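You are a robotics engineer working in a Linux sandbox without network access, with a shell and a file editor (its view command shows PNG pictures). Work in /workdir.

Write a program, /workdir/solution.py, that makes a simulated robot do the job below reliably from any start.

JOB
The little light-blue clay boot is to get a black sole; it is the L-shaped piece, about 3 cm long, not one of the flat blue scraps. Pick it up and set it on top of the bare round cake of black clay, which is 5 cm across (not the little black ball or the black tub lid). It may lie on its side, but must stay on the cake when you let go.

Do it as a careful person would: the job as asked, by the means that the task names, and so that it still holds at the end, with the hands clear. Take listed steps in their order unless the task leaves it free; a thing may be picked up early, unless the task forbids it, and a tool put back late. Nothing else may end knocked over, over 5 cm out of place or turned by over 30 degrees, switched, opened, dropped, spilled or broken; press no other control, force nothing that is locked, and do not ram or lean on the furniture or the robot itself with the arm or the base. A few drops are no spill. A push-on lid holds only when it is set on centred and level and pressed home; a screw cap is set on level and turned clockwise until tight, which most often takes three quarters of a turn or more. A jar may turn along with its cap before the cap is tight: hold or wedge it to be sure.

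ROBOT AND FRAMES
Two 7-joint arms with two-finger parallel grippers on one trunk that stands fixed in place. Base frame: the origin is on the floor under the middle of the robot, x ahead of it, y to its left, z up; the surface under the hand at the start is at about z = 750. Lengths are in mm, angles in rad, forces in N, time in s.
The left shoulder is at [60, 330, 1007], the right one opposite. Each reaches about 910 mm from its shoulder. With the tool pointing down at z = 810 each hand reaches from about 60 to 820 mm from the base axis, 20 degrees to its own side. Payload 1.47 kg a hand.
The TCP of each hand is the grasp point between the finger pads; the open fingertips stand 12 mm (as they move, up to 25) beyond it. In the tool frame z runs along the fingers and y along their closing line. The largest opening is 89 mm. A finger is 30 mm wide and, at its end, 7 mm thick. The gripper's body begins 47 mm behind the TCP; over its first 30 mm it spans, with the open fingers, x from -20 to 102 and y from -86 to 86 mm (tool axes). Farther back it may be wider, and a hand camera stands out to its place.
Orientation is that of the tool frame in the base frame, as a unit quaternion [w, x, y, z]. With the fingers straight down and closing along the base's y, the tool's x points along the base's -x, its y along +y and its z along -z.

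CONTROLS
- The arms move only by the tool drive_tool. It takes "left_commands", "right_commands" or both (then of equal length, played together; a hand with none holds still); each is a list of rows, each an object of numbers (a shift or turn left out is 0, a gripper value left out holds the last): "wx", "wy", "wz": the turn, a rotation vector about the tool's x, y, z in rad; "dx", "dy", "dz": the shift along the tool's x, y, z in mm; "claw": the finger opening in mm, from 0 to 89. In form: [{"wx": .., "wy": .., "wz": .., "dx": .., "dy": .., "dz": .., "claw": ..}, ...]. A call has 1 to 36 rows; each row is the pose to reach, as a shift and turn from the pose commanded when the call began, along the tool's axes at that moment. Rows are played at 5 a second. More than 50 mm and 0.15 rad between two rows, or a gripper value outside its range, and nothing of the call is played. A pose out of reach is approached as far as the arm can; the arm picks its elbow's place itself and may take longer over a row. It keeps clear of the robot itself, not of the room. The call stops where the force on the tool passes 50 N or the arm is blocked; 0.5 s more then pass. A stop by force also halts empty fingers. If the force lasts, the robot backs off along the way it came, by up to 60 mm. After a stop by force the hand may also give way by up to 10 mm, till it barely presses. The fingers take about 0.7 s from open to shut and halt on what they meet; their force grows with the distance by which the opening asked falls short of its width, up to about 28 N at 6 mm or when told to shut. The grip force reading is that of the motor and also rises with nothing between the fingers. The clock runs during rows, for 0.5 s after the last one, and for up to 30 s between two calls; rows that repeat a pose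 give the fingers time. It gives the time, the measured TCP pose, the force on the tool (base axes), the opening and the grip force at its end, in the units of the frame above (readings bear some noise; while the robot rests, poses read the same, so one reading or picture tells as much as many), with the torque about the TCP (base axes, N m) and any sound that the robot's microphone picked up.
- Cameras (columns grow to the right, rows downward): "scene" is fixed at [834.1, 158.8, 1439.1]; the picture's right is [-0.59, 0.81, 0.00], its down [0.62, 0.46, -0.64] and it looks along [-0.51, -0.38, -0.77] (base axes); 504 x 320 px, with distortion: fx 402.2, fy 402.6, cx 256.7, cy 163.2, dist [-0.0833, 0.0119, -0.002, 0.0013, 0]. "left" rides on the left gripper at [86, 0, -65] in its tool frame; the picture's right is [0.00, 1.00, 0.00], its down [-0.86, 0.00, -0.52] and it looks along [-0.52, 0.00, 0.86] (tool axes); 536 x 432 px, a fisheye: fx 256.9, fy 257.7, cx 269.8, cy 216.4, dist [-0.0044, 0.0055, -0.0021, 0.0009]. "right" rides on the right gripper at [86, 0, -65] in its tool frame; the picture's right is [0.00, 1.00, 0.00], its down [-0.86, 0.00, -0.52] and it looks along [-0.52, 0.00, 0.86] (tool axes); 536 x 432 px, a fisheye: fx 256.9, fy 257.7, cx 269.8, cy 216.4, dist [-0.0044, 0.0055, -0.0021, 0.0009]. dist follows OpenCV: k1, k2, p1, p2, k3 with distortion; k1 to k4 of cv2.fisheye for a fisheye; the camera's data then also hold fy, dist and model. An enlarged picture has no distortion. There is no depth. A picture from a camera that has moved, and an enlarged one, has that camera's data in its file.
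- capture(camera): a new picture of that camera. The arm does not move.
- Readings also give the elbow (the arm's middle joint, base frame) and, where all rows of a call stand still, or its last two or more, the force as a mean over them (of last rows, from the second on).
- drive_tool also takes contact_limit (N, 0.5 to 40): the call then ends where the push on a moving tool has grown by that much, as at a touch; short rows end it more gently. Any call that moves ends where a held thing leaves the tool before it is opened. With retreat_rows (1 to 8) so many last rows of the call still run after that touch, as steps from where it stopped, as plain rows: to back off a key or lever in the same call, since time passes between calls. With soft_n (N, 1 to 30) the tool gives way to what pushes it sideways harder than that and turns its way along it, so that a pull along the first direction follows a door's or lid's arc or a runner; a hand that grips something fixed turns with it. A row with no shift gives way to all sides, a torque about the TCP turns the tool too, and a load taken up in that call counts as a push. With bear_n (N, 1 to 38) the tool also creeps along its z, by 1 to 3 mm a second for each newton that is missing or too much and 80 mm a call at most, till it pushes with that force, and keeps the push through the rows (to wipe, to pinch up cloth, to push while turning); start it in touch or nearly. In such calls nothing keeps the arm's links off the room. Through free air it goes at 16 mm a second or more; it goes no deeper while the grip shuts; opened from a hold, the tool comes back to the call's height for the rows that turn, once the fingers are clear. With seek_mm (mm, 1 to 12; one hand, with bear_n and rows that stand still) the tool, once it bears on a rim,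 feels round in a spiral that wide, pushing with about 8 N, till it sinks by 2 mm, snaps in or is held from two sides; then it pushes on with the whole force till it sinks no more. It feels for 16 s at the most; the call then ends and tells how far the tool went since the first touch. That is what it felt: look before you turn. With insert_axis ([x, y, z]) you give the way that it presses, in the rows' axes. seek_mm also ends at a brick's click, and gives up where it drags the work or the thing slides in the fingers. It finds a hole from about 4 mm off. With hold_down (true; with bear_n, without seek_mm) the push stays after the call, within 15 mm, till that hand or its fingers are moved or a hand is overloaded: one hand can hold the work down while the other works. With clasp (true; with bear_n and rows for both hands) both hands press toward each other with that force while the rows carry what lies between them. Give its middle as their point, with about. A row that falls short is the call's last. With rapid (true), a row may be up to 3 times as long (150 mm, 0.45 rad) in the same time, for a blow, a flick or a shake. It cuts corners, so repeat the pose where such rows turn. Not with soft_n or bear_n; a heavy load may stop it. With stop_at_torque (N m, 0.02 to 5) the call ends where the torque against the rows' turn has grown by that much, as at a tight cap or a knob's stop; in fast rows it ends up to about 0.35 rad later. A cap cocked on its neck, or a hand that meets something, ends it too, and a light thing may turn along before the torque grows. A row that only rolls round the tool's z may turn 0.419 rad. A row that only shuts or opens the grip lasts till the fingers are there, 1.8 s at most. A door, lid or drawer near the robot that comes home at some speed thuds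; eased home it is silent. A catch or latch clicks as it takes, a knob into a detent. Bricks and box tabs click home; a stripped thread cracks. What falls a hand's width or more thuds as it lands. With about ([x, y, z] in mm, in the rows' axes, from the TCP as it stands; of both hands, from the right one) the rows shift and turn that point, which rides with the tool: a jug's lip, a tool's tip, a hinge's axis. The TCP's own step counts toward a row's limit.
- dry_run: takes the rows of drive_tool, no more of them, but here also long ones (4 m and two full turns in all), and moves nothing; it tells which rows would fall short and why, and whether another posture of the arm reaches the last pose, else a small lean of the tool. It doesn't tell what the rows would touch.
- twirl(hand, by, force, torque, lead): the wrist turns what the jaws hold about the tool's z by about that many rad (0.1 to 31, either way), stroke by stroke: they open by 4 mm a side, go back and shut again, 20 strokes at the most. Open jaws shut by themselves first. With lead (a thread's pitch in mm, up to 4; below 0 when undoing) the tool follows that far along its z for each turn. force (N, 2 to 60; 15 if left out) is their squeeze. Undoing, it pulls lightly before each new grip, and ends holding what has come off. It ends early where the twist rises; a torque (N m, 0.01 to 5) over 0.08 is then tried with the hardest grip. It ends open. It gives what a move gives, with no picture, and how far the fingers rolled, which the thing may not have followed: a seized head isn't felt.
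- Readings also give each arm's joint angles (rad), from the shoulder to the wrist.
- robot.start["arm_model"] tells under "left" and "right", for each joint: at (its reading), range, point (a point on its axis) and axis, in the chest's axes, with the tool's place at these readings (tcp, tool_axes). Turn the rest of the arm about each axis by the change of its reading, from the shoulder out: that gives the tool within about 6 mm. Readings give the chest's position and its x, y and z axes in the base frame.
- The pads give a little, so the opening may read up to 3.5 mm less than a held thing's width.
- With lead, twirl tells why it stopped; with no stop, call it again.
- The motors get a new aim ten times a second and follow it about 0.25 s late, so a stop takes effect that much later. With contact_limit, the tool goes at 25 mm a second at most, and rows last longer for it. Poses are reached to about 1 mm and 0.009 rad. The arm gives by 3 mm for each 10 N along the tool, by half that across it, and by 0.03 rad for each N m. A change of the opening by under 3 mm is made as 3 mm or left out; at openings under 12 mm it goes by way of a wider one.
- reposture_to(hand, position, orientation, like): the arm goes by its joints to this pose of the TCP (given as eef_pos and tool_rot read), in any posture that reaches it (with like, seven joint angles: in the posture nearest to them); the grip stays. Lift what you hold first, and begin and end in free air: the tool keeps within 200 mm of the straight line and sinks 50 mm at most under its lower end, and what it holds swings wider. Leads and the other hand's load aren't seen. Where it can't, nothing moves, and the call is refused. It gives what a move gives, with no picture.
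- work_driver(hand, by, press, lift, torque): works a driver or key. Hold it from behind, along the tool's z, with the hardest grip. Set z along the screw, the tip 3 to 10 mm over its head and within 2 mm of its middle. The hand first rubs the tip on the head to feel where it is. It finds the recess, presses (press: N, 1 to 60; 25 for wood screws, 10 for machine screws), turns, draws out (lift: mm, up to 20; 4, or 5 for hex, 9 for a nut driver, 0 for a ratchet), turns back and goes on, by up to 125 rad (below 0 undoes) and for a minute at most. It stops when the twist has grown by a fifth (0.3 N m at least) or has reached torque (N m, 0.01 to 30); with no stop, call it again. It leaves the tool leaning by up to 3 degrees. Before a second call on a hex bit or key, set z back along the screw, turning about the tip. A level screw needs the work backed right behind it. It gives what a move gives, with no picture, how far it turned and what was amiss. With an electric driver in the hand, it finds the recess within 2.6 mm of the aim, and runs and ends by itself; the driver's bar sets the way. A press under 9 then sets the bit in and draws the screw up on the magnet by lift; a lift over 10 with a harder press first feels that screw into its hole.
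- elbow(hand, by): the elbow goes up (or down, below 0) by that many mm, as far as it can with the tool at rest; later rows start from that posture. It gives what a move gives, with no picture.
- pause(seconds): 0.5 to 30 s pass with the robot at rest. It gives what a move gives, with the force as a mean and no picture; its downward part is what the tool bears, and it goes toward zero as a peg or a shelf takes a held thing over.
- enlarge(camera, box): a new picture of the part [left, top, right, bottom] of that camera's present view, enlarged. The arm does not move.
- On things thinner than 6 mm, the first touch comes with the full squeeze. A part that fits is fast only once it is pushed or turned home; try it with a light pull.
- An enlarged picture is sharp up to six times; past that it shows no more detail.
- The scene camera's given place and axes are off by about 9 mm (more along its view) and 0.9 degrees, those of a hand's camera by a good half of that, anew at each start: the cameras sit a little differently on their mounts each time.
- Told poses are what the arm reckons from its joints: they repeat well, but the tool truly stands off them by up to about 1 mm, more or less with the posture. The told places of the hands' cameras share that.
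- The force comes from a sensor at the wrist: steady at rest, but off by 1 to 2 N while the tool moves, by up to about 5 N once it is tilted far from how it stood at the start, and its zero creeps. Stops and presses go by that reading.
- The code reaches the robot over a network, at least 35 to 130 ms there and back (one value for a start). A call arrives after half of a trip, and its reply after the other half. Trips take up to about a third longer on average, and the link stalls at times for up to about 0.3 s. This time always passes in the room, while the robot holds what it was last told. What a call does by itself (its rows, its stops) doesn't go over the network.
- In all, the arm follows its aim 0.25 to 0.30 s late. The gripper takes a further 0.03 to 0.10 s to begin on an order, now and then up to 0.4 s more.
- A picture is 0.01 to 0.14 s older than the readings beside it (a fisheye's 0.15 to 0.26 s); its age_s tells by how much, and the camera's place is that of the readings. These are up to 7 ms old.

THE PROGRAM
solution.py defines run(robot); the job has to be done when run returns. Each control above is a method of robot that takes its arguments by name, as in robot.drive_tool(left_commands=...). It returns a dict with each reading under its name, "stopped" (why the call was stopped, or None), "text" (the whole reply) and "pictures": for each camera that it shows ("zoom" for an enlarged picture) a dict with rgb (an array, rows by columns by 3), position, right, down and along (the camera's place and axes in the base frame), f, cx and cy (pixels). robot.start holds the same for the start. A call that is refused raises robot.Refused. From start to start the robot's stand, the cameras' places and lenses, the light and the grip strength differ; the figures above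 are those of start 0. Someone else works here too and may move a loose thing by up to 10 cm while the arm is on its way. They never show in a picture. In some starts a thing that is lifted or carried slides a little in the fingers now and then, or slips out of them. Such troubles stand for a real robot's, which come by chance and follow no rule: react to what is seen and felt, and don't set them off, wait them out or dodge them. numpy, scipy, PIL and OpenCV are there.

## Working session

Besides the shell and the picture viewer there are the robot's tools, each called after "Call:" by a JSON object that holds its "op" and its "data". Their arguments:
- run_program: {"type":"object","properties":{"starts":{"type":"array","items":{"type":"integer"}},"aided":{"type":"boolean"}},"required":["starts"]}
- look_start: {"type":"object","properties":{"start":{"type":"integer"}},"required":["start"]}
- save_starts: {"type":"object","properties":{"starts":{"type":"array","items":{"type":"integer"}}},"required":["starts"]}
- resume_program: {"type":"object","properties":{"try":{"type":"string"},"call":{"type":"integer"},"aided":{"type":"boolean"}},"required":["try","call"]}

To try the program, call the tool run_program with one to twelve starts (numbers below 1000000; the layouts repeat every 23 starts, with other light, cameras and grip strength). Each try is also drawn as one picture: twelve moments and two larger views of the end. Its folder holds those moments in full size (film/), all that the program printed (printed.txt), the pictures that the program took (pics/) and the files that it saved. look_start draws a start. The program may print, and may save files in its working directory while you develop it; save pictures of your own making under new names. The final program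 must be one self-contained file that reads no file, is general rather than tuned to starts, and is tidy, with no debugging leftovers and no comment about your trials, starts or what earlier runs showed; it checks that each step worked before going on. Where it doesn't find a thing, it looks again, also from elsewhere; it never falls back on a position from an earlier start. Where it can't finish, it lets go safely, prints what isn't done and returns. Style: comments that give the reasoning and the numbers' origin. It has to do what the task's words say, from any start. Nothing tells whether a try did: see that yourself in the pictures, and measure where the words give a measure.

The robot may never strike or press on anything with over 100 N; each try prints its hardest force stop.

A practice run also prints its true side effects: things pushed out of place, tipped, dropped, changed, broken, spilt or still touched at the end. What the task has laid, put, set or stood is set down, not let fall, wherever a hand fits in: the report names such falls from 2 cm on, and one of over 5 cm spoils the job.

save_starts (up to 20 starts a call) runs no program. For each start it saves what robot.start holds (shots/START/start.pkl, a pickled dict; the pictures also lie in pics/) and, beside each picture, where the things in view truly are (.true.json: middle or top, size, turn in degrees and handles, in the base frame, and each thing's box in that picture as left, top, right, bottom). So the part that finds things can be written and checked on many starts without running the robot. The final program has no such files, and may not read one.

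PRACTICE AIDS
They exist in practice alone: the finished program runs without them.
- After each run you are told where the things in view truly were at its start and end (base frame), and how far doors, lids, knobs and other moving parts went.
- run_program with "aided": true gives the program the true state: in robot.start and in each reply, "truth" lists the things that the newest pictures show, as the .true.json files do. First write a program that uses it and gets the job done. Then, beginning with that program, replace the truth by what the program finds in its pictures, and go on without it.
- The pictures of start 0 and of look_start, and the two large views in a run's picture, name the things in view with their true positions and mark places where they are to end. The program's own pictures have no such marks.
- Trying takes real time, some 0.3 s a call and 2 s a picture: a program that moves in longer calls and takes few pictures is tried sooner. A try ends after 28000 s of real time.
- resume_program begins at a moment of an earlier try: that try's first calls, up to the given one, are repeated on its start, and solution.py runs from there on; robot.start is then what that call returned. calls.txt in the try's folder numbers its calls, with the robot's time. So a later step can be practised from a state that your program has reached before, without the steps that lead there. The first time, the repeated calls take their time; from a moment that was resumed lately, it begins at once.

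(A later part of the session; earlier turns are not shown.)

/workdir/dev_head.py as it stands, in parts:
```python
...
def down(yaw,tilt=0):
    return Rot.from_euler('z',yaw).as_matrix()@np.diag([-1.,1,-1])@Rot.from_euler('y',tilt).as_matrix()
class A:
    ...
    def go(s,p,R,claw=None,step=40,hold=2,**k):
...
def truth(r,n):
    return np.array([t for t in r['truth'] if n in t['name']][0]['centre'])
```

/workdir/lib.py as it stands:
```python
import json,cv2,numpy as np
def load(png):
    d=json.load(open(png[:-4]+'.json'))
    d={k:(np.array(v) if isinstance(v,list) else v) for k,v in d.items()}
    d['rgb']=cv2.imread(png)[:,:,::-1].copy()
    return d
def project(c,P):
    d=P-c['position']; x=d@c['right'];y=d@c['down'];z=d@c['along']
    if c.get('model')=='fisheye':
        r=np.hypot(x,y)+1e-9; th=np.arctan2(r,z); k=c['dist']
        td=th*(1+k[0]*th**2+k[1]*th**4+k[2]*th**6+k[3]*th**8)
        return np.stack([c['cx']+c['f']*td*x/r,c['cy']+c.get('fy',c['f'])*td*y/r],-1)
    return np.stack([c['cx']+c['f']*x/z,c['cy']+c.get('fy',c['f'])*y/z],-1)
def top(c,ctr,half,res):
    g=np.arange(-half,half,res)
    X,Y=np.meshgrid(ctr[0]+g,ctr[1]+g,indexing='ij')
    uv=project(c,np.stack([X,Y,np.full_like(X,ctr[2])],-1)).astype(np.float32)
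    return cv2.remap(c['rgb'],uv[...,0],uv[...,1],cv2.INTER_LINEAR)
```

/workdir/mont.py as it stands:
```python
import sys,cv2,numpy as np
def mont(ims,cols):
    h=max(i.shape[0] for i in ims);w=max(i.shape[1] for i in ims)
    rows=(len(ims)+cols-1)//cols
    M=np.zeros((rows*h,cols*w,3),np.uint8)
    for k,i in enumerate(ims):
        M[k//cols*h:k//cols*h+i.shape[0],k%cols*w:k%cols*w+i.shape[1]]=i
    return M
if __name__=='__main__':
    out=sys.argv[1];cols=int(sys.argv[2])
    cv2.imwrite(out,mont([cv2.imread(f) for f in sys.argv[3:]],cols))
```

View /workdir/v/a.png

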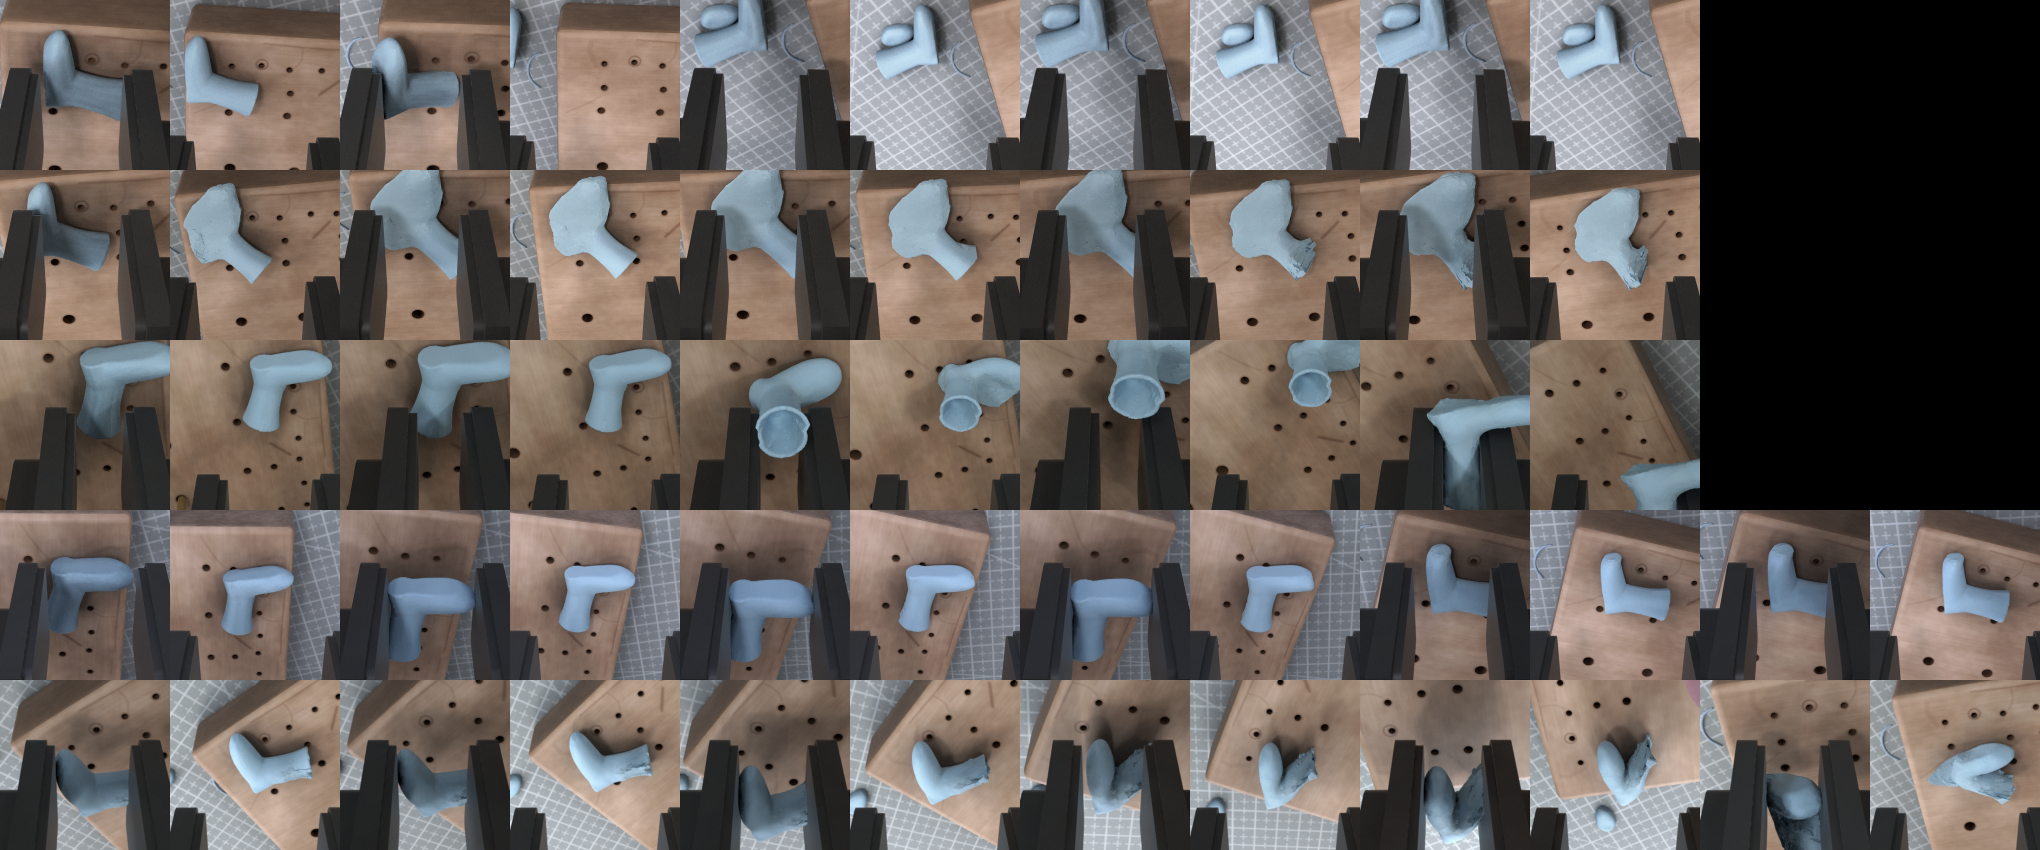

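View /workdir/v/b.png

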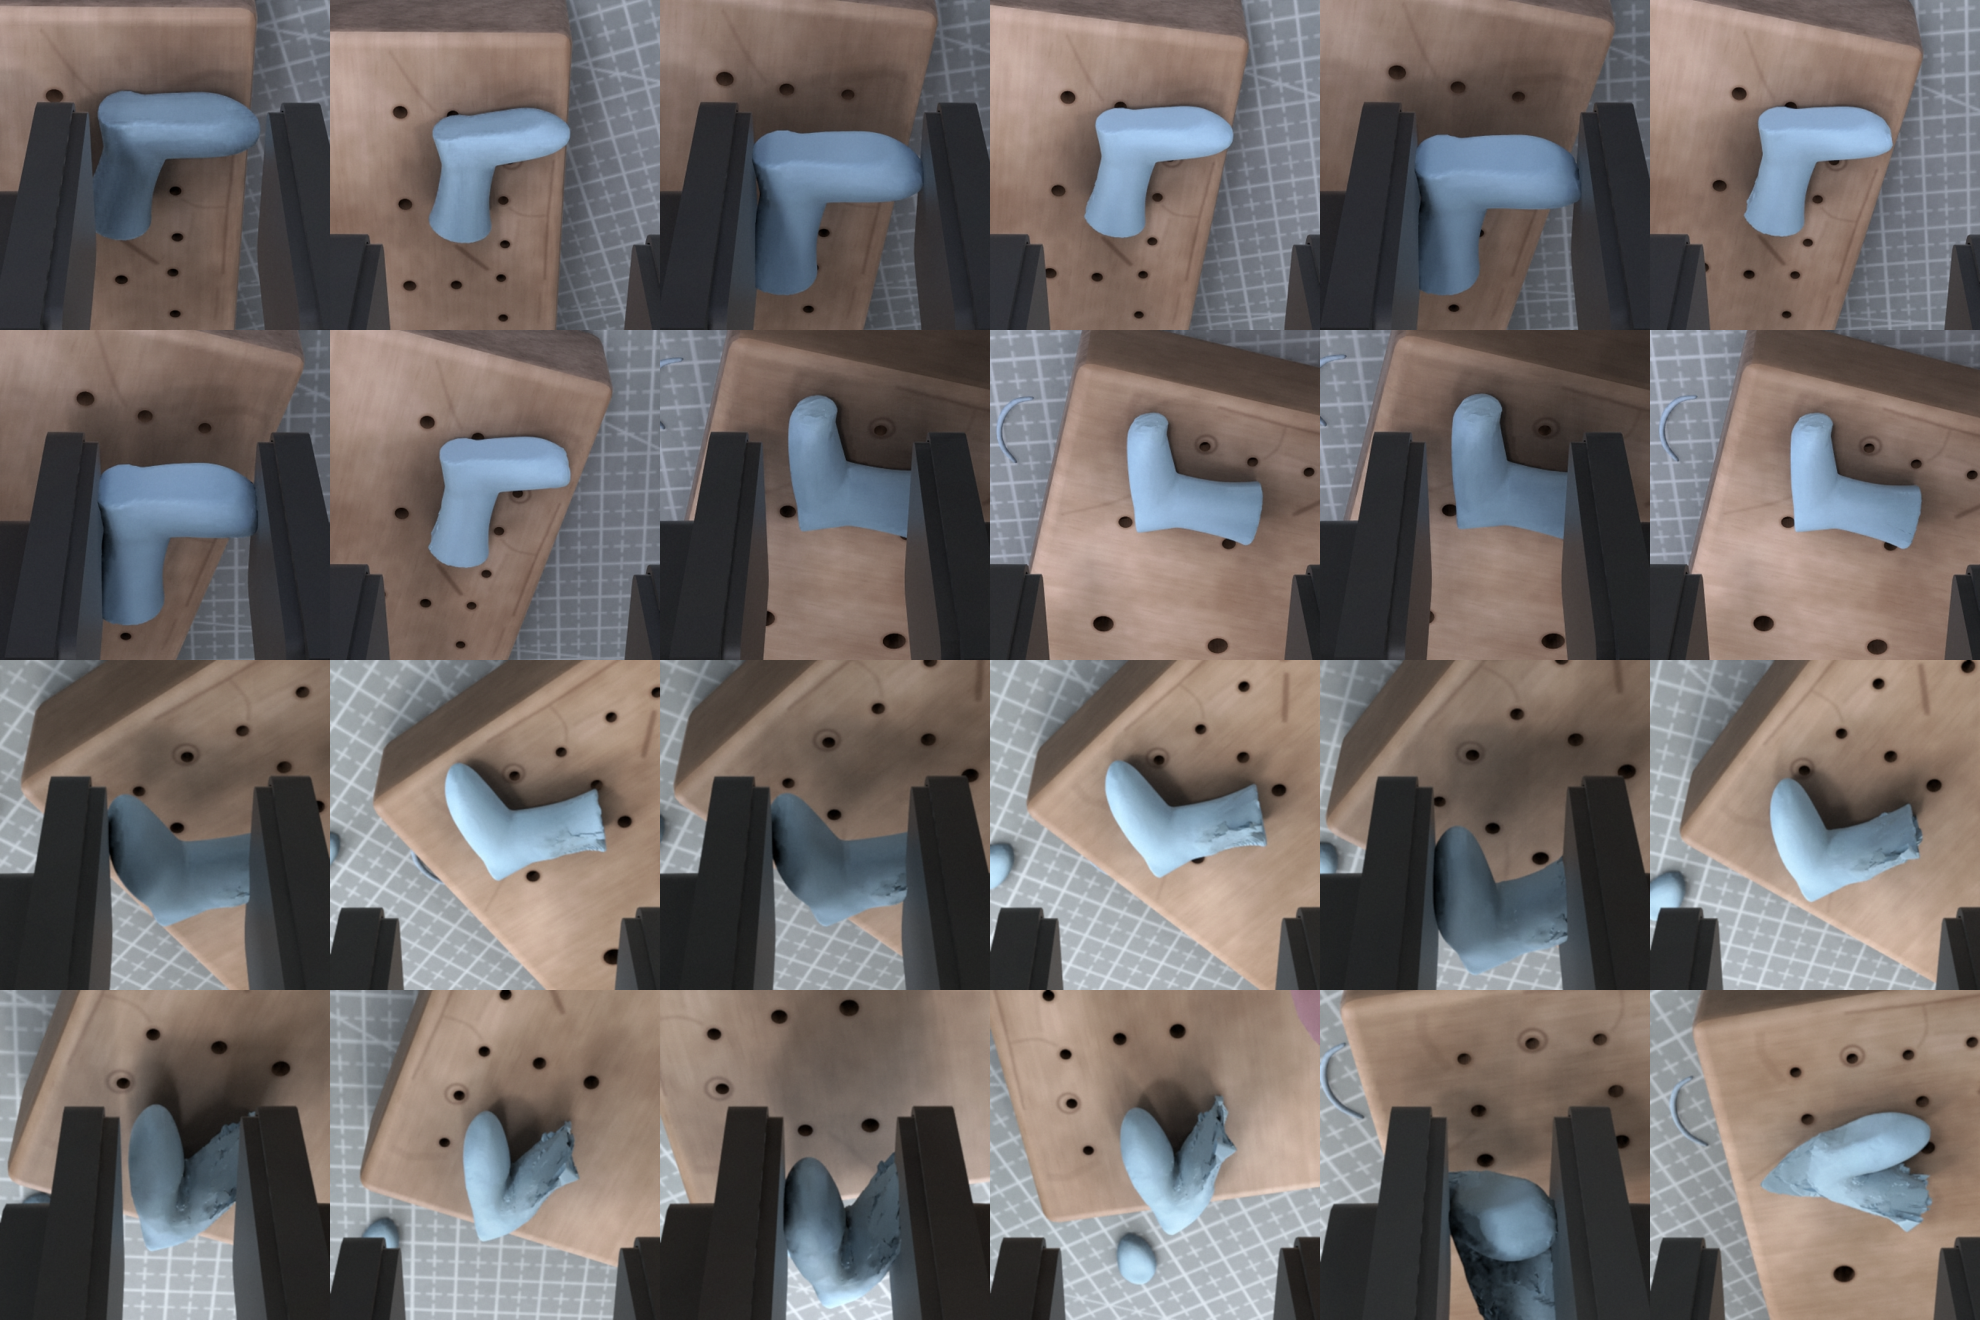

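```bash
cd /workdir
cp dev_head.py solution.py; cat >> solution.py <<'E'
import sys
def quat(R):
    q=Rot.from_matrix(R).as_quat(); return [q[3],q[0],q[1],q[2]]
def proj(c,P):
    d=P-c['position']; x=d@c['right'];y=d@c['down'];z=d@c['along']
    r=np.hypot(x,y); th=np.arctan2(r,z)
    return np.array([c['cx']+c['f']*th*x/r,c['cy']+c['f']*th*y/r])
def run(robot):
    out=sys.stdout; sys.stdout=open('log.txt','w')
    a=A(robot)
    cl=[24,23.3,22.6][int(robot.start['left_eef_pos'][2]*10)%3]
    hist=[]
    def note(r):
        T={t['name']:t['centre'] for t in r['truth']}
        hist.append((T.get('smooth clay boot'),T.get('black clay lump')))
        print('   TRUTH',[t for t in r['truth'] if 'boot' in t['name'] or 'lump' in t['name']])
        return r
    def zoom(P,h):
        c=dict(cam); c['position']=a.p+a.R@[86,0,-65]
        c['right']=a.R@[0,1,0]; c['down']=a.R@[-.856,0,-.517]; c['along']=a.R@[-.517,0,.856]
        u,v=proj(c,P)
        return note(robot.enlarge(camera='right',box=[int(u-h),int(v-h),int(u+h),int(v+h)]))
    cam=robot.start['pictures']['right']
    p=np.array(robot.start['left_eef_pos']); d=np.array([400,260,1050])-p
    robot.drive_tool(left_commands=[dict(dx=-d[0]*i/8,dy=d[1]*i/8,dz=-d[2]*i/8) for i in range(1,9)])
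    R=down(np.radians(45))
    r=robot.reposture_to(hand='right',position=[540,-200,970],orientation=quat(R),like=[0.26,0.1,0,1.9,0,1.1,2.4])
    print(r['clock'],r['right_joint angles'],r['right_eef_pos'],file=out)
    a.p=np.array([540,-200,970.]); a.R=R
    a.go(a.p,R,claw=40)
    r=note(robot.capture(camera='right'))
    note(robot.enlarge(camera='right',box=[195,190,345,340]))
    b=truth(robot.start,'boot'); c=truth(robot.start,'lump')
    zoom(b,45); zoom(c,45)
    R=down(np.radians(76))
    a.go([b[0]-70,b[1]+40,890],R)
    note(robot.capture(camera='right'))
    r=zoom(b,45); b=truth(r,'boot'); r=zoom(c,60)
    g=b+[0,1,0]
    a.go([g[0],g[1],850],R)
    r=zoom(b,45); b=truth(r,'boot'); g=b+[0,1,0]
    a.go([g[0],g[1],820],R)
    zoom(b,55)
    a.go([g[0],g[1],795],R,step=1.5,contact_limit=2,hold=0)
    zc=a.p[2]
    a.go(a.p+[0,0,2.0],R)
    a.go(a.p,R,claw=cl,hold=4)
    zoom(b,45)
    a.go(a.p+[0,0,12],R,step=3)
    zoom(b+[0,0,12],45)
    a.go([c[0],c[1]+1,a.p[2]],R,step=12)
    r=zoom(c+[0,0,20],55)
    a.go([c[0],c[1]+1,790],R,step=1,contact_limit=1,hold=0)
    zp=a.p[2]
    zoom(c+[0,0,15],55)
    a.go(a.p,R,claw=36)
    a.go(a.p+[0,0,60],R,step=10)
    zoom(c+[0,0,11],45)
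    print(cl,zc,zp,a.last['right_joint angles'],file=out)
    for k in (0,1):
        H=[tuple(h[k]) for h in hist if h[k]]
        print([h for i,h in enumerate(H) if i==0 or np.abs(np.subtract(h,H[i-1])).max()>1.5],file=out)
    sys.stdout.close(); sys.stdout=out
E
```

```text
(no output)
```

Call:
{"op": "run_program", "data": {"starts": [2,3,6,8,9,11,14,15], "aided": true}}

```text
start 2: the program ran to its end; ended at 32 s after 28 calls; force stops 0; side effects: none; picture: runs/008_start2/film.png
truly, at the start (base frame, mm): smooth clay boot middle [663.0, -189.0, 783.0]; black clay lump middle [530.0, -160.0, 764.0]; lamp head middle [702.0, -390.0, 1115.0], turned to 15.0 degrees (shut 0.0, open 30.0); tablet next key middle [607.0, -568.0, 852.0], slid to -0.0 (shut 0.0, open 1.0); tablet back key middle [595.0, -556.0, 827.0], slid to -0.0 (shut 0.0, open 1.0); white tablet middle [658.0, -494.0, 818.0], turned -136.0 degrees; tablet holder middle [661.0, -497.0, 817.0], turned to 0.1 degrees (shut 0.0, open -45.0); tablet power key middle [577.0, -537.0, 787.0], slid to -0.0 (shut 0.0, open 1.0); steel detail rod middle [594.0, -370.0, 756.0], turned 36.0 degrees; green modelling tool middle [533.0, -328.0, 756.0], turned 37.0 degrees; pink tablet case middle [627.0, -462.0, 756.0], turned -136.0 degrees; big clay offcut middle [602.0, -327.0, 755.0]; tablet case stand middle [674.0, -511.0, 794.0], turned to 0.0 degrees (shut 0.0, open -40.0); grey craft mat middle [615.0, -299.0, 751.0], turned -90.0 degrees; bead bowl middle [490.0, -590.0, 767.0], turned -90.0 degrees; blue clay ball middle [515.0, 35.0, 769.0]
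truly, at the end (base frame, mm): smooth clay boot middle [532.0, -161.0, 780.0]; black clay lump middle [530.0, -160.0, 764.0]; pointed clay offcut middle [535.0, -229.0, 755.0]; clay trimming middle [586.0, -248.0, 753.0], turned -90.0 degrees; clay trimming middle [505.0, -294.0, 754.0], turned -90.0 degrees; oval clay offcut middle [648.0, -236.0, 755.0]; clay trimming middle [502.0, -305.0, 753.0], turned -90.0 degrees; pink clay bead middle [720.0, -157.0, 837.0], turned -108.0 degrees; clay trimming middle [624.0, -292.0, 754.0], turned -90.0 degrees; grey craft mat middle [615.0, -299.0, 751.0], turned -90.0 degrees; clay trimming middle [600.0, -309.0, 753.0], turned -90.0 degrees; green modelling tool middle [533.0, -328.0, 756.0], turned 37.0 degrees; pink bead stick middle [721.0, -157.0, 796.0], turned -108.0 degrees; clay trimming middle [652.0, -282.0, 754.0], turned -90.0 degrees; wooden drying board middle [718.0, -144.0, 765.0], turned -108.0 degrees; big clay offcut middle [602.0, -327.0, 755.0]
truly, parts that move: lamp head turns from 0 (shut) to 30 (open) degrees: 15 at the start, 15 to 15 on the way, 15 at the end; tablet next key slides from 0 (shut) to 1 (open) mm: -0 at the start, -0 to -0 on the way, -0 at the end; tablet back key slides from 0 (shut) to 1 (open) mm: -0 at the start, -0 to -0 on the way, -0 at the end; tablet holder turns from 0 (shut) to -45 (open) degrees: 0.1 at the start, 0.1 to 0.1 on the way, 0.1 at the end; tablet power key slides from 0 (shut) to 1 (open) mm: -0 at the start, -0 to -0 on the way, -0 at the end; tablet case stand turns from 0 (shut) to -40 (open) degrees: 0 at the start, 0 to 0 on the way, 0 at the end
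4.0 [0.44, 0.094, -0.18, 1.922, 0.014, 1.131, 2.616] [540.2, -200.0, 970.1]
23.3 802.0 798.7 [0.459, 0.237, -0.115, 2.075, 0.037, 0.833, 2.138]
[(663.0, -189.0, 783.0), (665.0, -190.0, 783.0), (665.0, -190.0, 795.0), (532.0, -161.0, 795.0), (532.0, -161.0, 780.0)]
[(530.0, -160.0, 764.0)]

start 3: the program ran to its end; ended at 38 s after 28 calls; force stops 0; side effects: none; picture: runs/008_start3/film.png
truly, at the start (base frame, mm): smooth clay boot middle [663.0, -139.0, 783.0]; black clay lump middle [530.0, -110.0, 764.0]; tablet next key middle [607.0, -518.0, 852.0], slid to -0.0 (shut 0.0, open 1.0); tablet back key middle [595.0, -506.0, 827.0], slid to -0.0 (shut 0.0, open 1.0); green modelling tool middle [533.0, -278.0, 756.0], turned 37.0 degrees; tablet power key middle [577.0, -487.0, 787.0], slid to -0.0 (shut 0.0, open 1.0); steel detail rod middle [594.0, -320.0, 756.0], turned 36.0 degrees; blue clay ball middle [515.0, 85.0, 769.0]; white tablet middle [658.0, -444.0, 818.0], turned -136.0 degrees; bead bowl middle [490.0, -540.0, 767.0], turned -90.0 degrees; tablet holder middle [661.0, -447.0, 817.0], turned to 0.1 degrees (shut 0.0, open -45.0); big clay offcut middle [602.0, -277.0, 755.0]; white work tile middle [545.0, 110.0, 753.0], turned -88.0 degrees; lamp head middle [702.0, -340.0, 1115.0], turned to 15.0 degrees (shut 0.0, open 30.0); pink tablet case middle [627.0, -412.0, 756.0], turned -136.0 degrees; pink clay ball middle [580.0, 145.0, 768.0]
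truly, at the end (base frame, mm): smooth clay boot middle [663.0, -142.0, 783.0]; black clay lump middle [530.0, -110.0, 764.0]; pointed clay offcut middle [535.0, -179.0, 755.0]; clay trimming middle [586.0, -198.0, 753.0], turned -90.0 degrees; clay trimming middle [505.0, -244.0, 754.0], turned -90.0 degrees; oval clay offcut middle [648.0, -186.0, 755.0]; clay trimming middle [502.0, -255.0, 753.0], turned -90.0 degrees; clay trimming middle [672.0, -172.0, 753.0], turned -90.0 degrees; pink clay bead middle [720.0, -107.0, 837.0], turned -108.0 degrees; clay trimming middle [624.0, -242.0, 754.0], turned -90.0 degrees; grey craft mat middle [615.0, -249.0, 751.0], turned -90.0 degrees; clay trimming middle [600.0, -259.0, 753.0], turned -90.0 degrees; green modelling tool middle [533.0, -278.0, 756.0], turned 37.0 degrees; pink bead stick middle [721.0, -107.0, 796.0], turned -108.0 degrees; clay trimming middle [652.0, -232.0, 754.0], turned -90.0 degrees; wooden drying board middle [718.0, -94.0, 765.0], turned -108.0 degrees
truly, parts that move: tablet next key slides from 0 (shut) to 1 (open) mm: -0 at the start, -0 to -0 on the way, -0 at the end; tablet back key slides from 0 (shut) to 1 (open) mm: -0 at the start, -0 to -0 on the way, -0 at the end; tablet power key slides from 0 (shut) to 1 (open) mm: -0 at the start, -0 to -0 on the way, -0 at the end; tablet holder turns from 0 (shut) to -45 (open) degrees: 0.1 at the start, 0.1 to 0.1 on the way, 0.1 at the end; lamp head turns from 0 (shut) to 30 (open) degrees: 15 at the start, 15 to 15 on the way, 15 at the end; tablet case stand turns from 0 (shut) to -40 (open) degrees: 0 at the start, 0 to 0 on the way, 0 at the end
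9.0 [0.422, 0.096, -0.164, 1.918, 0.017, 1.133, 2.606] [540.5, -200.1, 969.8]
24 802.0 798.8 [0.508, 0.291, -0.072, 2.0, 0.03, 0.852, 2.234]
[(663.0, -139.0, 783.0), (663.0, -142.0, 783.0)]
[(530.0, -110.0, 764.0)]

start 6: the program ran to its end; ended at 32 s after 28 calls; force stops 0; side effects: none; picture: runs/008_start6/film.png
truly, at the start (base frame, mm): smooth clay boot middle [663.0, -139.0, 783.0]; black clay lump middle [530.0, -110.0, 764.0]; blue clay ball middle [515.0, 85.0, 769.0]; white work tile middle [545.0, 110.0, 753.0], turned -88.0 degrees; green modelling tool middle [533.0, -278.0, 756.0], turned 37.0 degrees; black clay ball middle [588.0, 75.0, 765.0]; pink clay ball middle [580.0, 145.0, 768.0]; tablet back key middle [595.0, -506.0, 827.0], slid to -0.0 (shut 0.0, open 1.0); steel detail rod middle [594.0, -320.0, 756.0], turned 36.0 degrees; tablet next key middle [607.0, -518.0, 852.0], slid to -0.0 (shut 0.0, open 1.0); tablet power key middle [577.0, -487.0, 787.0], slid to -0.0 (shut 0.0, open 1.0); clear clay roller middle [545.0, 213.0, 762.0], turned -89.0 degrees; bead bowl middle [490.0, -540.0, 767.0], turned -90.0 degrees; big clay offcut middle [602.0, -277.0, 755.0]; white tablet middle [658.0, -444.0, 818.0], turned -136.0 degrees; tablet holder middle [661.0, -447.0, 817.0], turned to 0.1 degrees (shut 0.0, open -45.0)
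truly, at the end (base frame, mm): smooth clay boot middle [532.0, -111.0, 780.0]; black clay lump middle [530.0, -110.0, 764.0]; pointed clay offcut middle [535.0, -179.0, 755.0]; clay trimming middle [586.0, -198.0, 753.0], turned -90.0 degrees; clay trimming middle [505.0, -244.0, 754.0], turned -90.0 degrees; oval clay offcut middle [648.0, -186.0, 755.0]; clay trimming middle [502.0, -255.0, 753.0], turned -90.0 degrees; clay trimming middle [672.0, -172.0, 753.0], turned -90.0 degrees; pink clay bead middle [720.0, -107.0, 837.0], turned -108.0 degrees; clay trimming middle [624.0, -241.0, 754.0], turned -90.0 degrees; grey craft mat middle [615.0, -249.0, 751.0], turned -90.0 degrees; clay trimming middle [601.0, -259.0, 753.0], turned -90.0 degrees; green modelling tool middle [533.0, -278.0, 756.0], turned 37.0 degrees; pink bead stick middle [721.0, -107.0, 796.0], turned -108.0 degrees; clay trimming middle [652.0, -231.0, 754.0], turned -90.0 degrees; wooden drying board middle [718.0, -94.0, 765.0], turned -108.0 degrees
truly, parts that move: tablet back key slides from 0 (shut) to 1 (open) mm: -0 at the start, -0 to -0 on the way, -0 at the end; tablet next key slides from 0 (shut) to 1 (open) mm: -0 at the start, -0 to -0 on the way, -0 at the end; tablet power key slides from 0 (shut) to 1 (open) mm: -0 at the start, -0 to -0 on the way, -0 at the end; tablet holder turns from 0 (shut) to -45 (open) degrees: 0.1 at the start, 0.1 to 0.1 on the way, 0.1 at the end; lamp head turns from 0 (shut) to 30 (open) degrees: 15 at the start, 15 to 15 on the way, 15 at the end
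5.1 [0.414, 0.094, -0.154, 1.922, 0.017, 1.127, 2.608] [540.5, -199.4, 969.5]
23.3 801.3 798.2 [0.499, 0.29, -0.063, 2.004, 0.021, 0.845, 2.244]
[(663.0, -139.0, 783.0), (665.0, -140.0, 783.0), (665.0, -140.0, 795.0), (532.0, -111.0, 795.0), (532.0, -111.0, 780.0)]
[(530.0, -110.0, 764.0)]

start 8: the program ran to its end; ended at 39 s after 28 calls; force stops 0; side effects: none; picture: runs/008_start8/film.png
truly, at the start (base frame, mm): smooth clay boot middle [663.0, -189.0, 783.0]; black clay lump middle [530.0, -160.0, 764.0]; blue clay ball middle [515.0, 35.0, 769.0]; white work tile middle [545.0, 60.0, 753.0], turned -88.0 degrees; black clay ball middle [588.0, 25.0, 765.0]; lamp head middle [702.0, -390.0, 1115.0], turned to 15.0 degrees (shut 0.0, open 30.0); pink clay ball middle [580.0, 95.0, 768.0]; green modelling tool middle [533.0, -328.0, 756.0], turned 37.0 degrees; clear clay roller middle [545.0, 163.0, 762.0], turned -89.0 degrees; steel detail rod middle [594.0, -370.0, 756.0], turned 36.0 degrees; big clay offcut middle [602.0, -327.0, 755.0]; tablet next key middle [607.0, -568.0, 852.0], slid to -0.0 (shut 0.0, open 1.0); white tablet middle [658.0, -494.0, 818.0], turned -136.0 degrees; tablet back key middle [595.0, -556.0, 827.0], slid to -0.0 (shut 0.0, open 1.0); pointed clay offcut middle [535.0, -229.0, 755.0]; tablet holder middle [661.0, -497.0, 817.0], turned to 0.1 degrees (shut 0.0, open -45.0)
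truly, at the end (base frame, mm): smooth clay boot middle [663.0, -191.0, 783.0]; black clay lump middle [530.0, -160.0, 764.0]; pointed clay offcut middle [535.0, -229.0, 755.0]; clay trimming middle [586.0, -248.0, 753.0], turned -90.0 degrees; clay trimming middle [505.0, -294.0, 754.0], turned -90.0 degrees; oval clay offcut middle [648.0, -236.0, 755.0]; clay trimming middle [502.0, -305.0, 753.0], turned -90.0 degrees; clay trimming middle [672.0, -222.0, 753.0], turned -90.0 degrees; pink clay bead middle [720.0, -157.0, 837.0], turned -108.0 degrees; clay trimming middle [624.0, -292.0, 754.0], turned -90.0 degrees; grey craft mat middle [615.0, -299.0, 751.0], turned -90.0 degrees; clay trimming middle [600.0, -309.0, 753.0], turned -90.0 degrees; green modelling tool middle [533.0, -328.0, 756.0], turned 37.0 degrees; pink bead stick middle [721.0, -157.0, 796.0], turned -108.0 degrees; clay trimming middle [652.0, -282.0, 754.0], turned -90.0 degrees; wooden drying board middle [718.0, -144.0, 765.0], turned -108.0 degrees
truly, parts that move: lamp head turns from 0 (shut) to 30 (open) degrees: 15 at the start, 15 to 15 on the way, 15 at the end; tablet next key slides from 0 (shut) to 1 (open) mm: -0 at the start, -0 to -0 on the way, -0 at the end; tablet back key slides from 0 (shut) to 1 (open) mm: -0 at the start, -0 to -0 on the way, -0 at the end; tablet holder turns from 0 (shut) to -45 (open) degrees: 0.1 at the start, 0.1 to 0.1 on the way, 0.1 at the end; tablet power key slides from 0 (shut) to 1 (open) mm: -0 at the start, -0 to -0 on the way, -0 at the end
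9.3 [0.503, 0.094, -0.246, 1.925, 0.021, 1.126, 2.608] [540.3, -199.6, 969.6]
24 801.7 798.6 [0.452, 0.236, -0.106, 2.075, 0.033, 0.834, 2.138]
[(663.0, -189.0, 783.0), (663.0, -191.0, 783.0)]
[(530.0, -160.0, 764.0)]

start 9: the program ran to its end; ended at 36 s after 28 calls; force stops 0; side effects: none; picture: runs/008_start9/film.png
truly, at the start (base frame, mm): smooth clay boot middle [663.0, -139.0, 783.0]; black clay lump middle [530.0, -110.0, 764.0]; blue clay ball middle [515.0, 85.0, 769.0]; white work tile middle [545.0, 110.0, 753.0], turned -88.0 degrees; black clay ball middle [588.0, 75.0, 765.0]; pink clay ball middle [580.0, 145.0, 768.0]; clear clay roller middle [545.0, 213.0, 762.0], turned -89.0 degrees; green modelling tool middle [533.0, -278.0, 756.0], turned 37.0 degrees; lamp head middle [702.0, -340.0, 1115.0], turned to 15.0 degrees (shut 0.0, open 30.0); steel detail rod middle [594.0, -320.0, 756.0], turned 36.0 degrees; pointed clay offcut middle [535.0, -179.0, 755.0]; blue clay tub lid middle [695.0, 85.0, 792.0], turned -98.0 degrees; big clay offcut middle [602.0, -277.0, 755.0]; grey craft mat middle [615.0, -249.0, 751.0], turned -90.0 degrees; blue clay tub middle [695.0, 85.0, 772.0], turned -98.0 degrees; clear rolling paddle middle [515.0, 295.0, 767.0], turned -94.0 degrees
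truly, at the end (base frame, mm): smooth clay boot middle [531.0, -111.0, 780.0]; black clay lump middle [530.0, -110.0, 764.0]; pointed clay offcut middle [535.0, -179.0, 755.0]; clay trimming middle [586.0, -198.0, 753.0], turned -90.0 degrees; clay trimming middle [505.0, -244.0, 754.0], turned -90.0 degrees; oval clay offcut middle [648.0, -186.0, 755.0]; clay trimming middle [502.0, -255.0, 753.0], turned -90.0 degrees; clay trimming middle [672.0, -172.0, 753.0], turned -90.0 degrees; pink clay bead middle [720.0, -107.0, 837.0], turned -108.0 degrees; clay trimming middle [624.0, -242.0, 754.0], turned -90.0 degrees; grey craft mat middle [615.0, -249.0, 751.0], turned -90.0 degrees; clay trimming middle [600.0, -259.0, 753.0], turned -90.0 degrees; green modelling tool middle [533.0, -278.0, 756.0], turned 37.0 degrees; pink bead stick middle [721.0, -107.0, 796.0], turned -108.0 degrees; clay trimming middle [652.0, -232.0, 754.0], turned -90.0 degrees; wooden drying board middle [718.0, -94.0, 765.0], turned -108.0 degrees
truly, parts that move: lamp head turns from 0 (shut) to 30 (open) degrees: 15 at the start, 15 to 15 on the way, 15 at the end; tablet back key slides from 0 (shut) to 1 (open) mm: -0 at the start, -0 to -0 on the way, -0 at the end; tablet next key slides from 0 (shut) to 1 (open) mm: -0 at the start, -0 to -0 on the way, -0 at the end; tablet power key slides from 0 (shut) to 1 (open) mm: -0 at the start, -0 to -0 on the way, -0 at the end; tablet holder turns from 0 (shut) to -45 (open) degrees: 0.1 at the start, 0.1 to 0.1 on the way, 0.1 at the end
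9.0 [0.438, 0.093, -0.178, 1.923, 0.016, 1.129, 2.613] [539.9, -199.8, 970.0]
22.6 802.0 798.5 [0.518, 0.291, -0.084, 2.0, 0.031, 0.852, 2.232]
[(663.0, -139.0, 783.0), (665.0, -140.0, 783.0), (664.0, -141.0, 795.0), (531.0, -112.0, 795.0), (531.0, -111.0, 780.0)]
[(530.0, -110.0, 764.0)]

start 11: the program ran to its end; ended at 38 s after 28 calls; force stops 0; side effects: none; picture: runs/008_start11/film.png
truly, at the start (base frame, mm): smooth clay boot middle [663.0, -189.0, 783.0]; black clay lump middle [530.0, -160.0, 764.0]; blue clay ball middle [515.0, 35.0, 769.0]; clear clay roller middle [545.0, 163.0, 762.0], turned -89.0 degrees; pink clay ball middle [580.0, 95.0, 768.0]; white work tile middle [545.0, 60.0, 753.0], turned -88.0 degrees; black clay ball middle [588.0, 25.0, 765.0]; clear rolling paddle middle [515.0, 245.0, 767.0], turned -94.0 degrees; lamp head middle [702.0, -390.0, 1115.0], turned to 15.0 degrees (shut 0.0, open 30.0); blue clay tub lid middle [695.0, 35.0, 792.0], turned -98.0 degrees; white clay tub lid middle [700.0, 140.0, 792.0], turned -90.0 degrees; green modelling tool middle [533.0, -328.0, 756.0], turned 37.0 degrees; kitchen scale tare button middle [622.0, 261.0, 769.0], slid to -0.0 (shut 0.0, open 2.0); offcut tub lid middle [510.0, 355.0, 792.0], turned -82.0 degrees; pointed clay offcut middle [535.0, -229.0, 755.0]; blue clay tub middle [695.0, 35.0, 772.0], turned -98.0 degrees
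truly, at the end (base frame, mm): smooth clay boot middle [531.0, -160.0, 781.0]; black clay lump middle [530.0, -160.0, 764.0]; pointed clay offcut middle [535.0, -229.0, 755.0]; clay trimming middle [586.0, -248.0, 753.0], turned -90.0 degrees; clay trimming middle [505.0, -294.0, 754.0], turned -90.0 degrees; oval clay offcut middle [648.0, -236.0, 755.0]; clay trimming middle [502.0, -305.0, 753.0], turned -90.0 degrees; clay trimming middle [672.0, -222.0, 753.0], turned -90.0 degrees; pink clay bead middle [720.0, -157.0, 837.0], turned -108.0 degrees; clay trimming middle [624.0, -292.0, 754.0], turned -90.0 degrees; grey craft mat middle [615.0, -299.0, 751.0], turned -90.0 degrees; green modelling tool middle [533.0, -328.0, 756.0], turned 37.0 degrees; clay trimming middle [600.0, -309.0, 753.0], turned -90.0 degrees; pink bead stick middle [721.0, -157.0, 796.0], turned -108.0 degrees; clay trimming middle [652.0, -282.0, 754.0], turned -90.0 degrees; wooden drying board middle [718.0, -144.0, 765.0], turned -108.0 degrees
truly, parts that move: lamp head turns from 0 (shut) to 30 (open) degrees: 15 at the start, 15 to 15 on the way, 15 at the end; kitchen scale tare button slides from 0 (shut) to 2 (open) mm: -0 at the start, -0 to -0 on the way, -0 at the end
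8.8 [0.56, 0.096, -0.305, 1.925, 0.028, 1.124, 2.599] [540.4, -199.9, 969.9]
24 802.4 798.8 [0.569, 0.239, -0.23, 2.08, 0.072, 0.829, 2.114]
[(663.0, -189.0, 783.0), (664.0, -187.0, 792.0), (530.0, -159.0, 793.0), (531.0, -160.0, 781.0)]
[(530.0, -160.0, 764.0)]

start 14: the program ran to its end; ended at 32 s after 28 calls; force stops 0; side effects: none; picture: runs/008_start14/film.png
truly, at the start (base frame, mm): smooth clay boot middle [663.0, -239.0, 783.0]; black clay lump middle [530.0, -210.0, 764.0]; lamp head middle [702.0, -440.0, 1115.0], turned to 15.0 degrees (shut 0.0, open 30.0); tablet next key middle [607.0, -618.0, 852.0], slid to -0.0 (shut 0.0, open 1.0); tablet back key middle [595.0, -606.0, 827.0], slid to -0.0 (shut 0.0, open 1.0); white tablet middle [658.0, -544.0, 818.0], turned -136.0 degrees; green modelling tool middle [533.0, -378.0, 756.0], turned 37.0 degrees; tablet holder middle [661.0, -547.0, 817.0], turned to 0.1 degrees (shut 0.0, open -45.0); steel detail rod middle [594.0, -420.0, 756.0], turned 36.0 degrees; tablet power key middle [577.0, -587.0, 787.0], slid to -0.0 (shut 0.0, open 1.0); blue clay ball middle [515.0, -15.0, 769.0]; big clay offcut middle [602.0, -377.0, 755.0]; pink tablet case middle [627.0, -512.0, 756.0], turned -136.0 degrees; grey craft mat middle [615.0, -349.0, 751.0], turned -90.0 degrees; pointed clay offcut middle [535.0, -279.0, 755.0]; white work tile middle [545.0, 10.0, 753.0], turned -88.0 degrees
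truly, at the end (base frame, mm): smooth clay boot middle [533.0, -211.0, 780.0]; black clay lump middle [530.0, -210.0, 764.0]; pointed clay offcut middle [535.0, -279.0, 755.0]; clay trimming middle [505.0, -344.0, 754.0], turned -90.0 degrees; oval clay offcut middle [648.0, -286.0, 755.0]; clay trimming middle [502.0, -355.0, 753.0], turned -90.0 degrees; clay trimming middle [672.0, -272.0, 753.0], turned -90.0 degrees; pink clay bead middle [720.0, -207.0, 837.0], turned -108.0 degrees; clay trimming middle [624.0, -342.0, 754.0], turned -90.0 degrees; grey craft mat middle [615.0, -349.0, 751.0], turned -90.0 degrees; clay trimming middle [600.0, -359.0, 753.0], turned -90.0 degrees; green modelling tool middle [533.0, -378.0, 756.0], turned 37.0 degrees; pink bead stick middle [721.0, -207.0, 796.0], turned -108.0 degrees; clay trimming middle [652.0, -332.0, 754.0], turned -90.0 degrees; wooden drying board middle [717.0, -194.0, 765.0], turned -108.0 degrees; big clay offcut middle [602.0, -377.0, 755.0]
truly, parts that move: lamp head turns from 0 (shut) to 30 (open) degrees: 15 at the start, 15 to 15 on the way, 15 at the end; tablet next key slides from 0 (shut) to 1 (open) mm: -0 at the start, -0 to -0 on the way, -0 at the end; tablet back key slides from 0 (shut) to 1 (open) mm: -0 at the start, -0 to -0 on the way, -0 at the end; tablet holder turns from 0 (shut) to -45 (open) degrees: 0.1 at the start, 0.1 to 0.1 on the way, 0.1 at the end; tablet power key slides from 0 (shut) to 1 (open) mm: -0 at the start, -0 to -0 on the way, -0 at the end
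5.2 [0.377, 0.093, -0.117, 1.923, 0.014, 1.127, 2.613] [540.2, -199.8, 970.0]
23.3 801.6 798.3 [0.424, 0.197, -0.176, 2.135, 0.044, 0.815, 2.035]
[(663.0, -239.0, 783.0), (665.0, -240.0, 783.0), (665.0, -240.0, 795.0), (532.0, -211.0, 795.0), (533.0, -210.0, 780.0)]
[(530.0, -210.0, 764.0)]

start 15: the program ran to its end; ended at 41 s after 28 calls; force stops 0; side effects: none; picture: runs/008_start15/film.png
truly, at the start (base frame, mm): smooth clay boot middle [663.0, -189.0, 783.0]; black clay lump middle [530.0, -160.0, 764.0]; pointed clay offcut middle [535.0, -229.0, 755.0]; blue clay ball middle [515.0, 35.0, 769.0]; green modelling tool middle [533.0, -328.0, 756.0], turned 37.0 degrees; white work tile middle [545.0, 60.0, 753.0], turned -88.0 degrees; pink clay ball middle [580.0, 95.0, 768.0]; clear clay roller middle [545.0, 163.0, 762.0], turned -89.0 degrees; black clay ball middle [588.0, 25.0, 765.0]; steel detail rod middle [594.0, -370.0, 756.0], turned 36.0 degrees; big clay offcut middle [602.0, -327.0, 755.0]; clear rolling paddle middle [515.0, 245.0, 767.0], turned -94.0 degrees; grey craft mat middle [615.0, -299.0, 751.0], turned -90.0 degrees; blue clay tub lid middle [695.0, 35.0, 792.0], turned -98.0 degrees; white clay tub lid middle [700.0, 140.0, 792.0], turned -90.0 degrees; offcut tub lid middle [510.0, 355.0, 792.0], turned -82.0 degrees
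truly, at the end (base frame, mm): smooth clay boot middle [532.0, -162.0, 780.0]; black clay lump middle [530.0, -160.0, 764.0]; pointed clay offcut middle [535.0, -229.0, 755.0]; clay trimming middle [505.0, -294.0, 754.0], turned -90.0 degrees; oval clay offcut middle [648.0, -236.0, 755.0]; clay trimming middle [502.0, -305.0, 753.0], turned -90.0 degrees; pink clay bead middle [720.0, -157.0, 837.0], turned -108.0 degrees; clay trimming middle [624.0, -292.0, 754.0], turned -90.0 degrees; grey craft mat middle [615.0, -299.0, 751.0], turned -90.0 degrees; clay trimming middle [600.0, -309.0, 753.0], turned -90.0 degrees; green modelling tool middle [533.0, -328.0, 756.0], turned 37.0 degrees; pink bead stick middle [721.0, -157.0, 796.0], turned -108.0 degrees; clay trimming middle [652.0, -282.0, 754.0], turned -90.0 degrees; wooden drying board middle [717.0, -144.0, 765.0], turned -108.0 degrees; big clay offcut middle [602.0, -327.0, 755.0]; beige clay bead middle [735.0, -112.0, 837.0], turned -108.0 degrees
truly, parts that move: kitchen scale tare button slides from 0 (shut) to 2 (open) mm: -0 at the start, -0 to -0 on the way, -0 at the end; lamp head turns from 0 (shut) to 30 (open) degrees: 15 at the start, 15 to 15 on the way, 15 at the end
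8.6 [0.492, 0.094, -0.237, 1.923, 0.021, 1.127, 2.604] [540.4, -200.9, 969.8]
22.6 802.1 798.7 [0.471, 0.236, -0.129, 2.08, 0.045, 0.829, 2.131]
[(663.0, -189.0, 783.0), (665.0, -190.0, 783.0), (665.0, -190.0, 795.0), (531.0, -162.0, 795.0), (532.0, -162.0, 780.0)]
[(530.0, -160.0, 764.0)]
```

```bash
cd /workdir
ls runs/008_start2/pics | grep png | tr '\n' ' '; python3 - <<'E'
import glob,cv2,numpy as np
from mont import mont
ims=[]
for s in [2,9,11]:
    fs=[f for f in sorted(glob.glob(f'runs/008_start{s}/pics/*.png')) if '/000' not in f]
    print(len(fs))
    ims+=[cv2.resize(cv2.imread(f),(270,270),interpolation=cv2.INTER_AREA) for f in fs]
cv2.imwrite('v/a.png',mont(ims,7))
E
```

```text
000_left.png 000_right.png 000_scene.png 005_right.png 006_zoom.png 007_zoom.png 008_zoom.png 010_right.png 011_zoom.png 012_zoom.png 014_zoom.png 017_zoom.png 022_zoom.png 024_zoom.png 027_zoom.png 029_zoom.png 033_zoom.png 14
14
14
```

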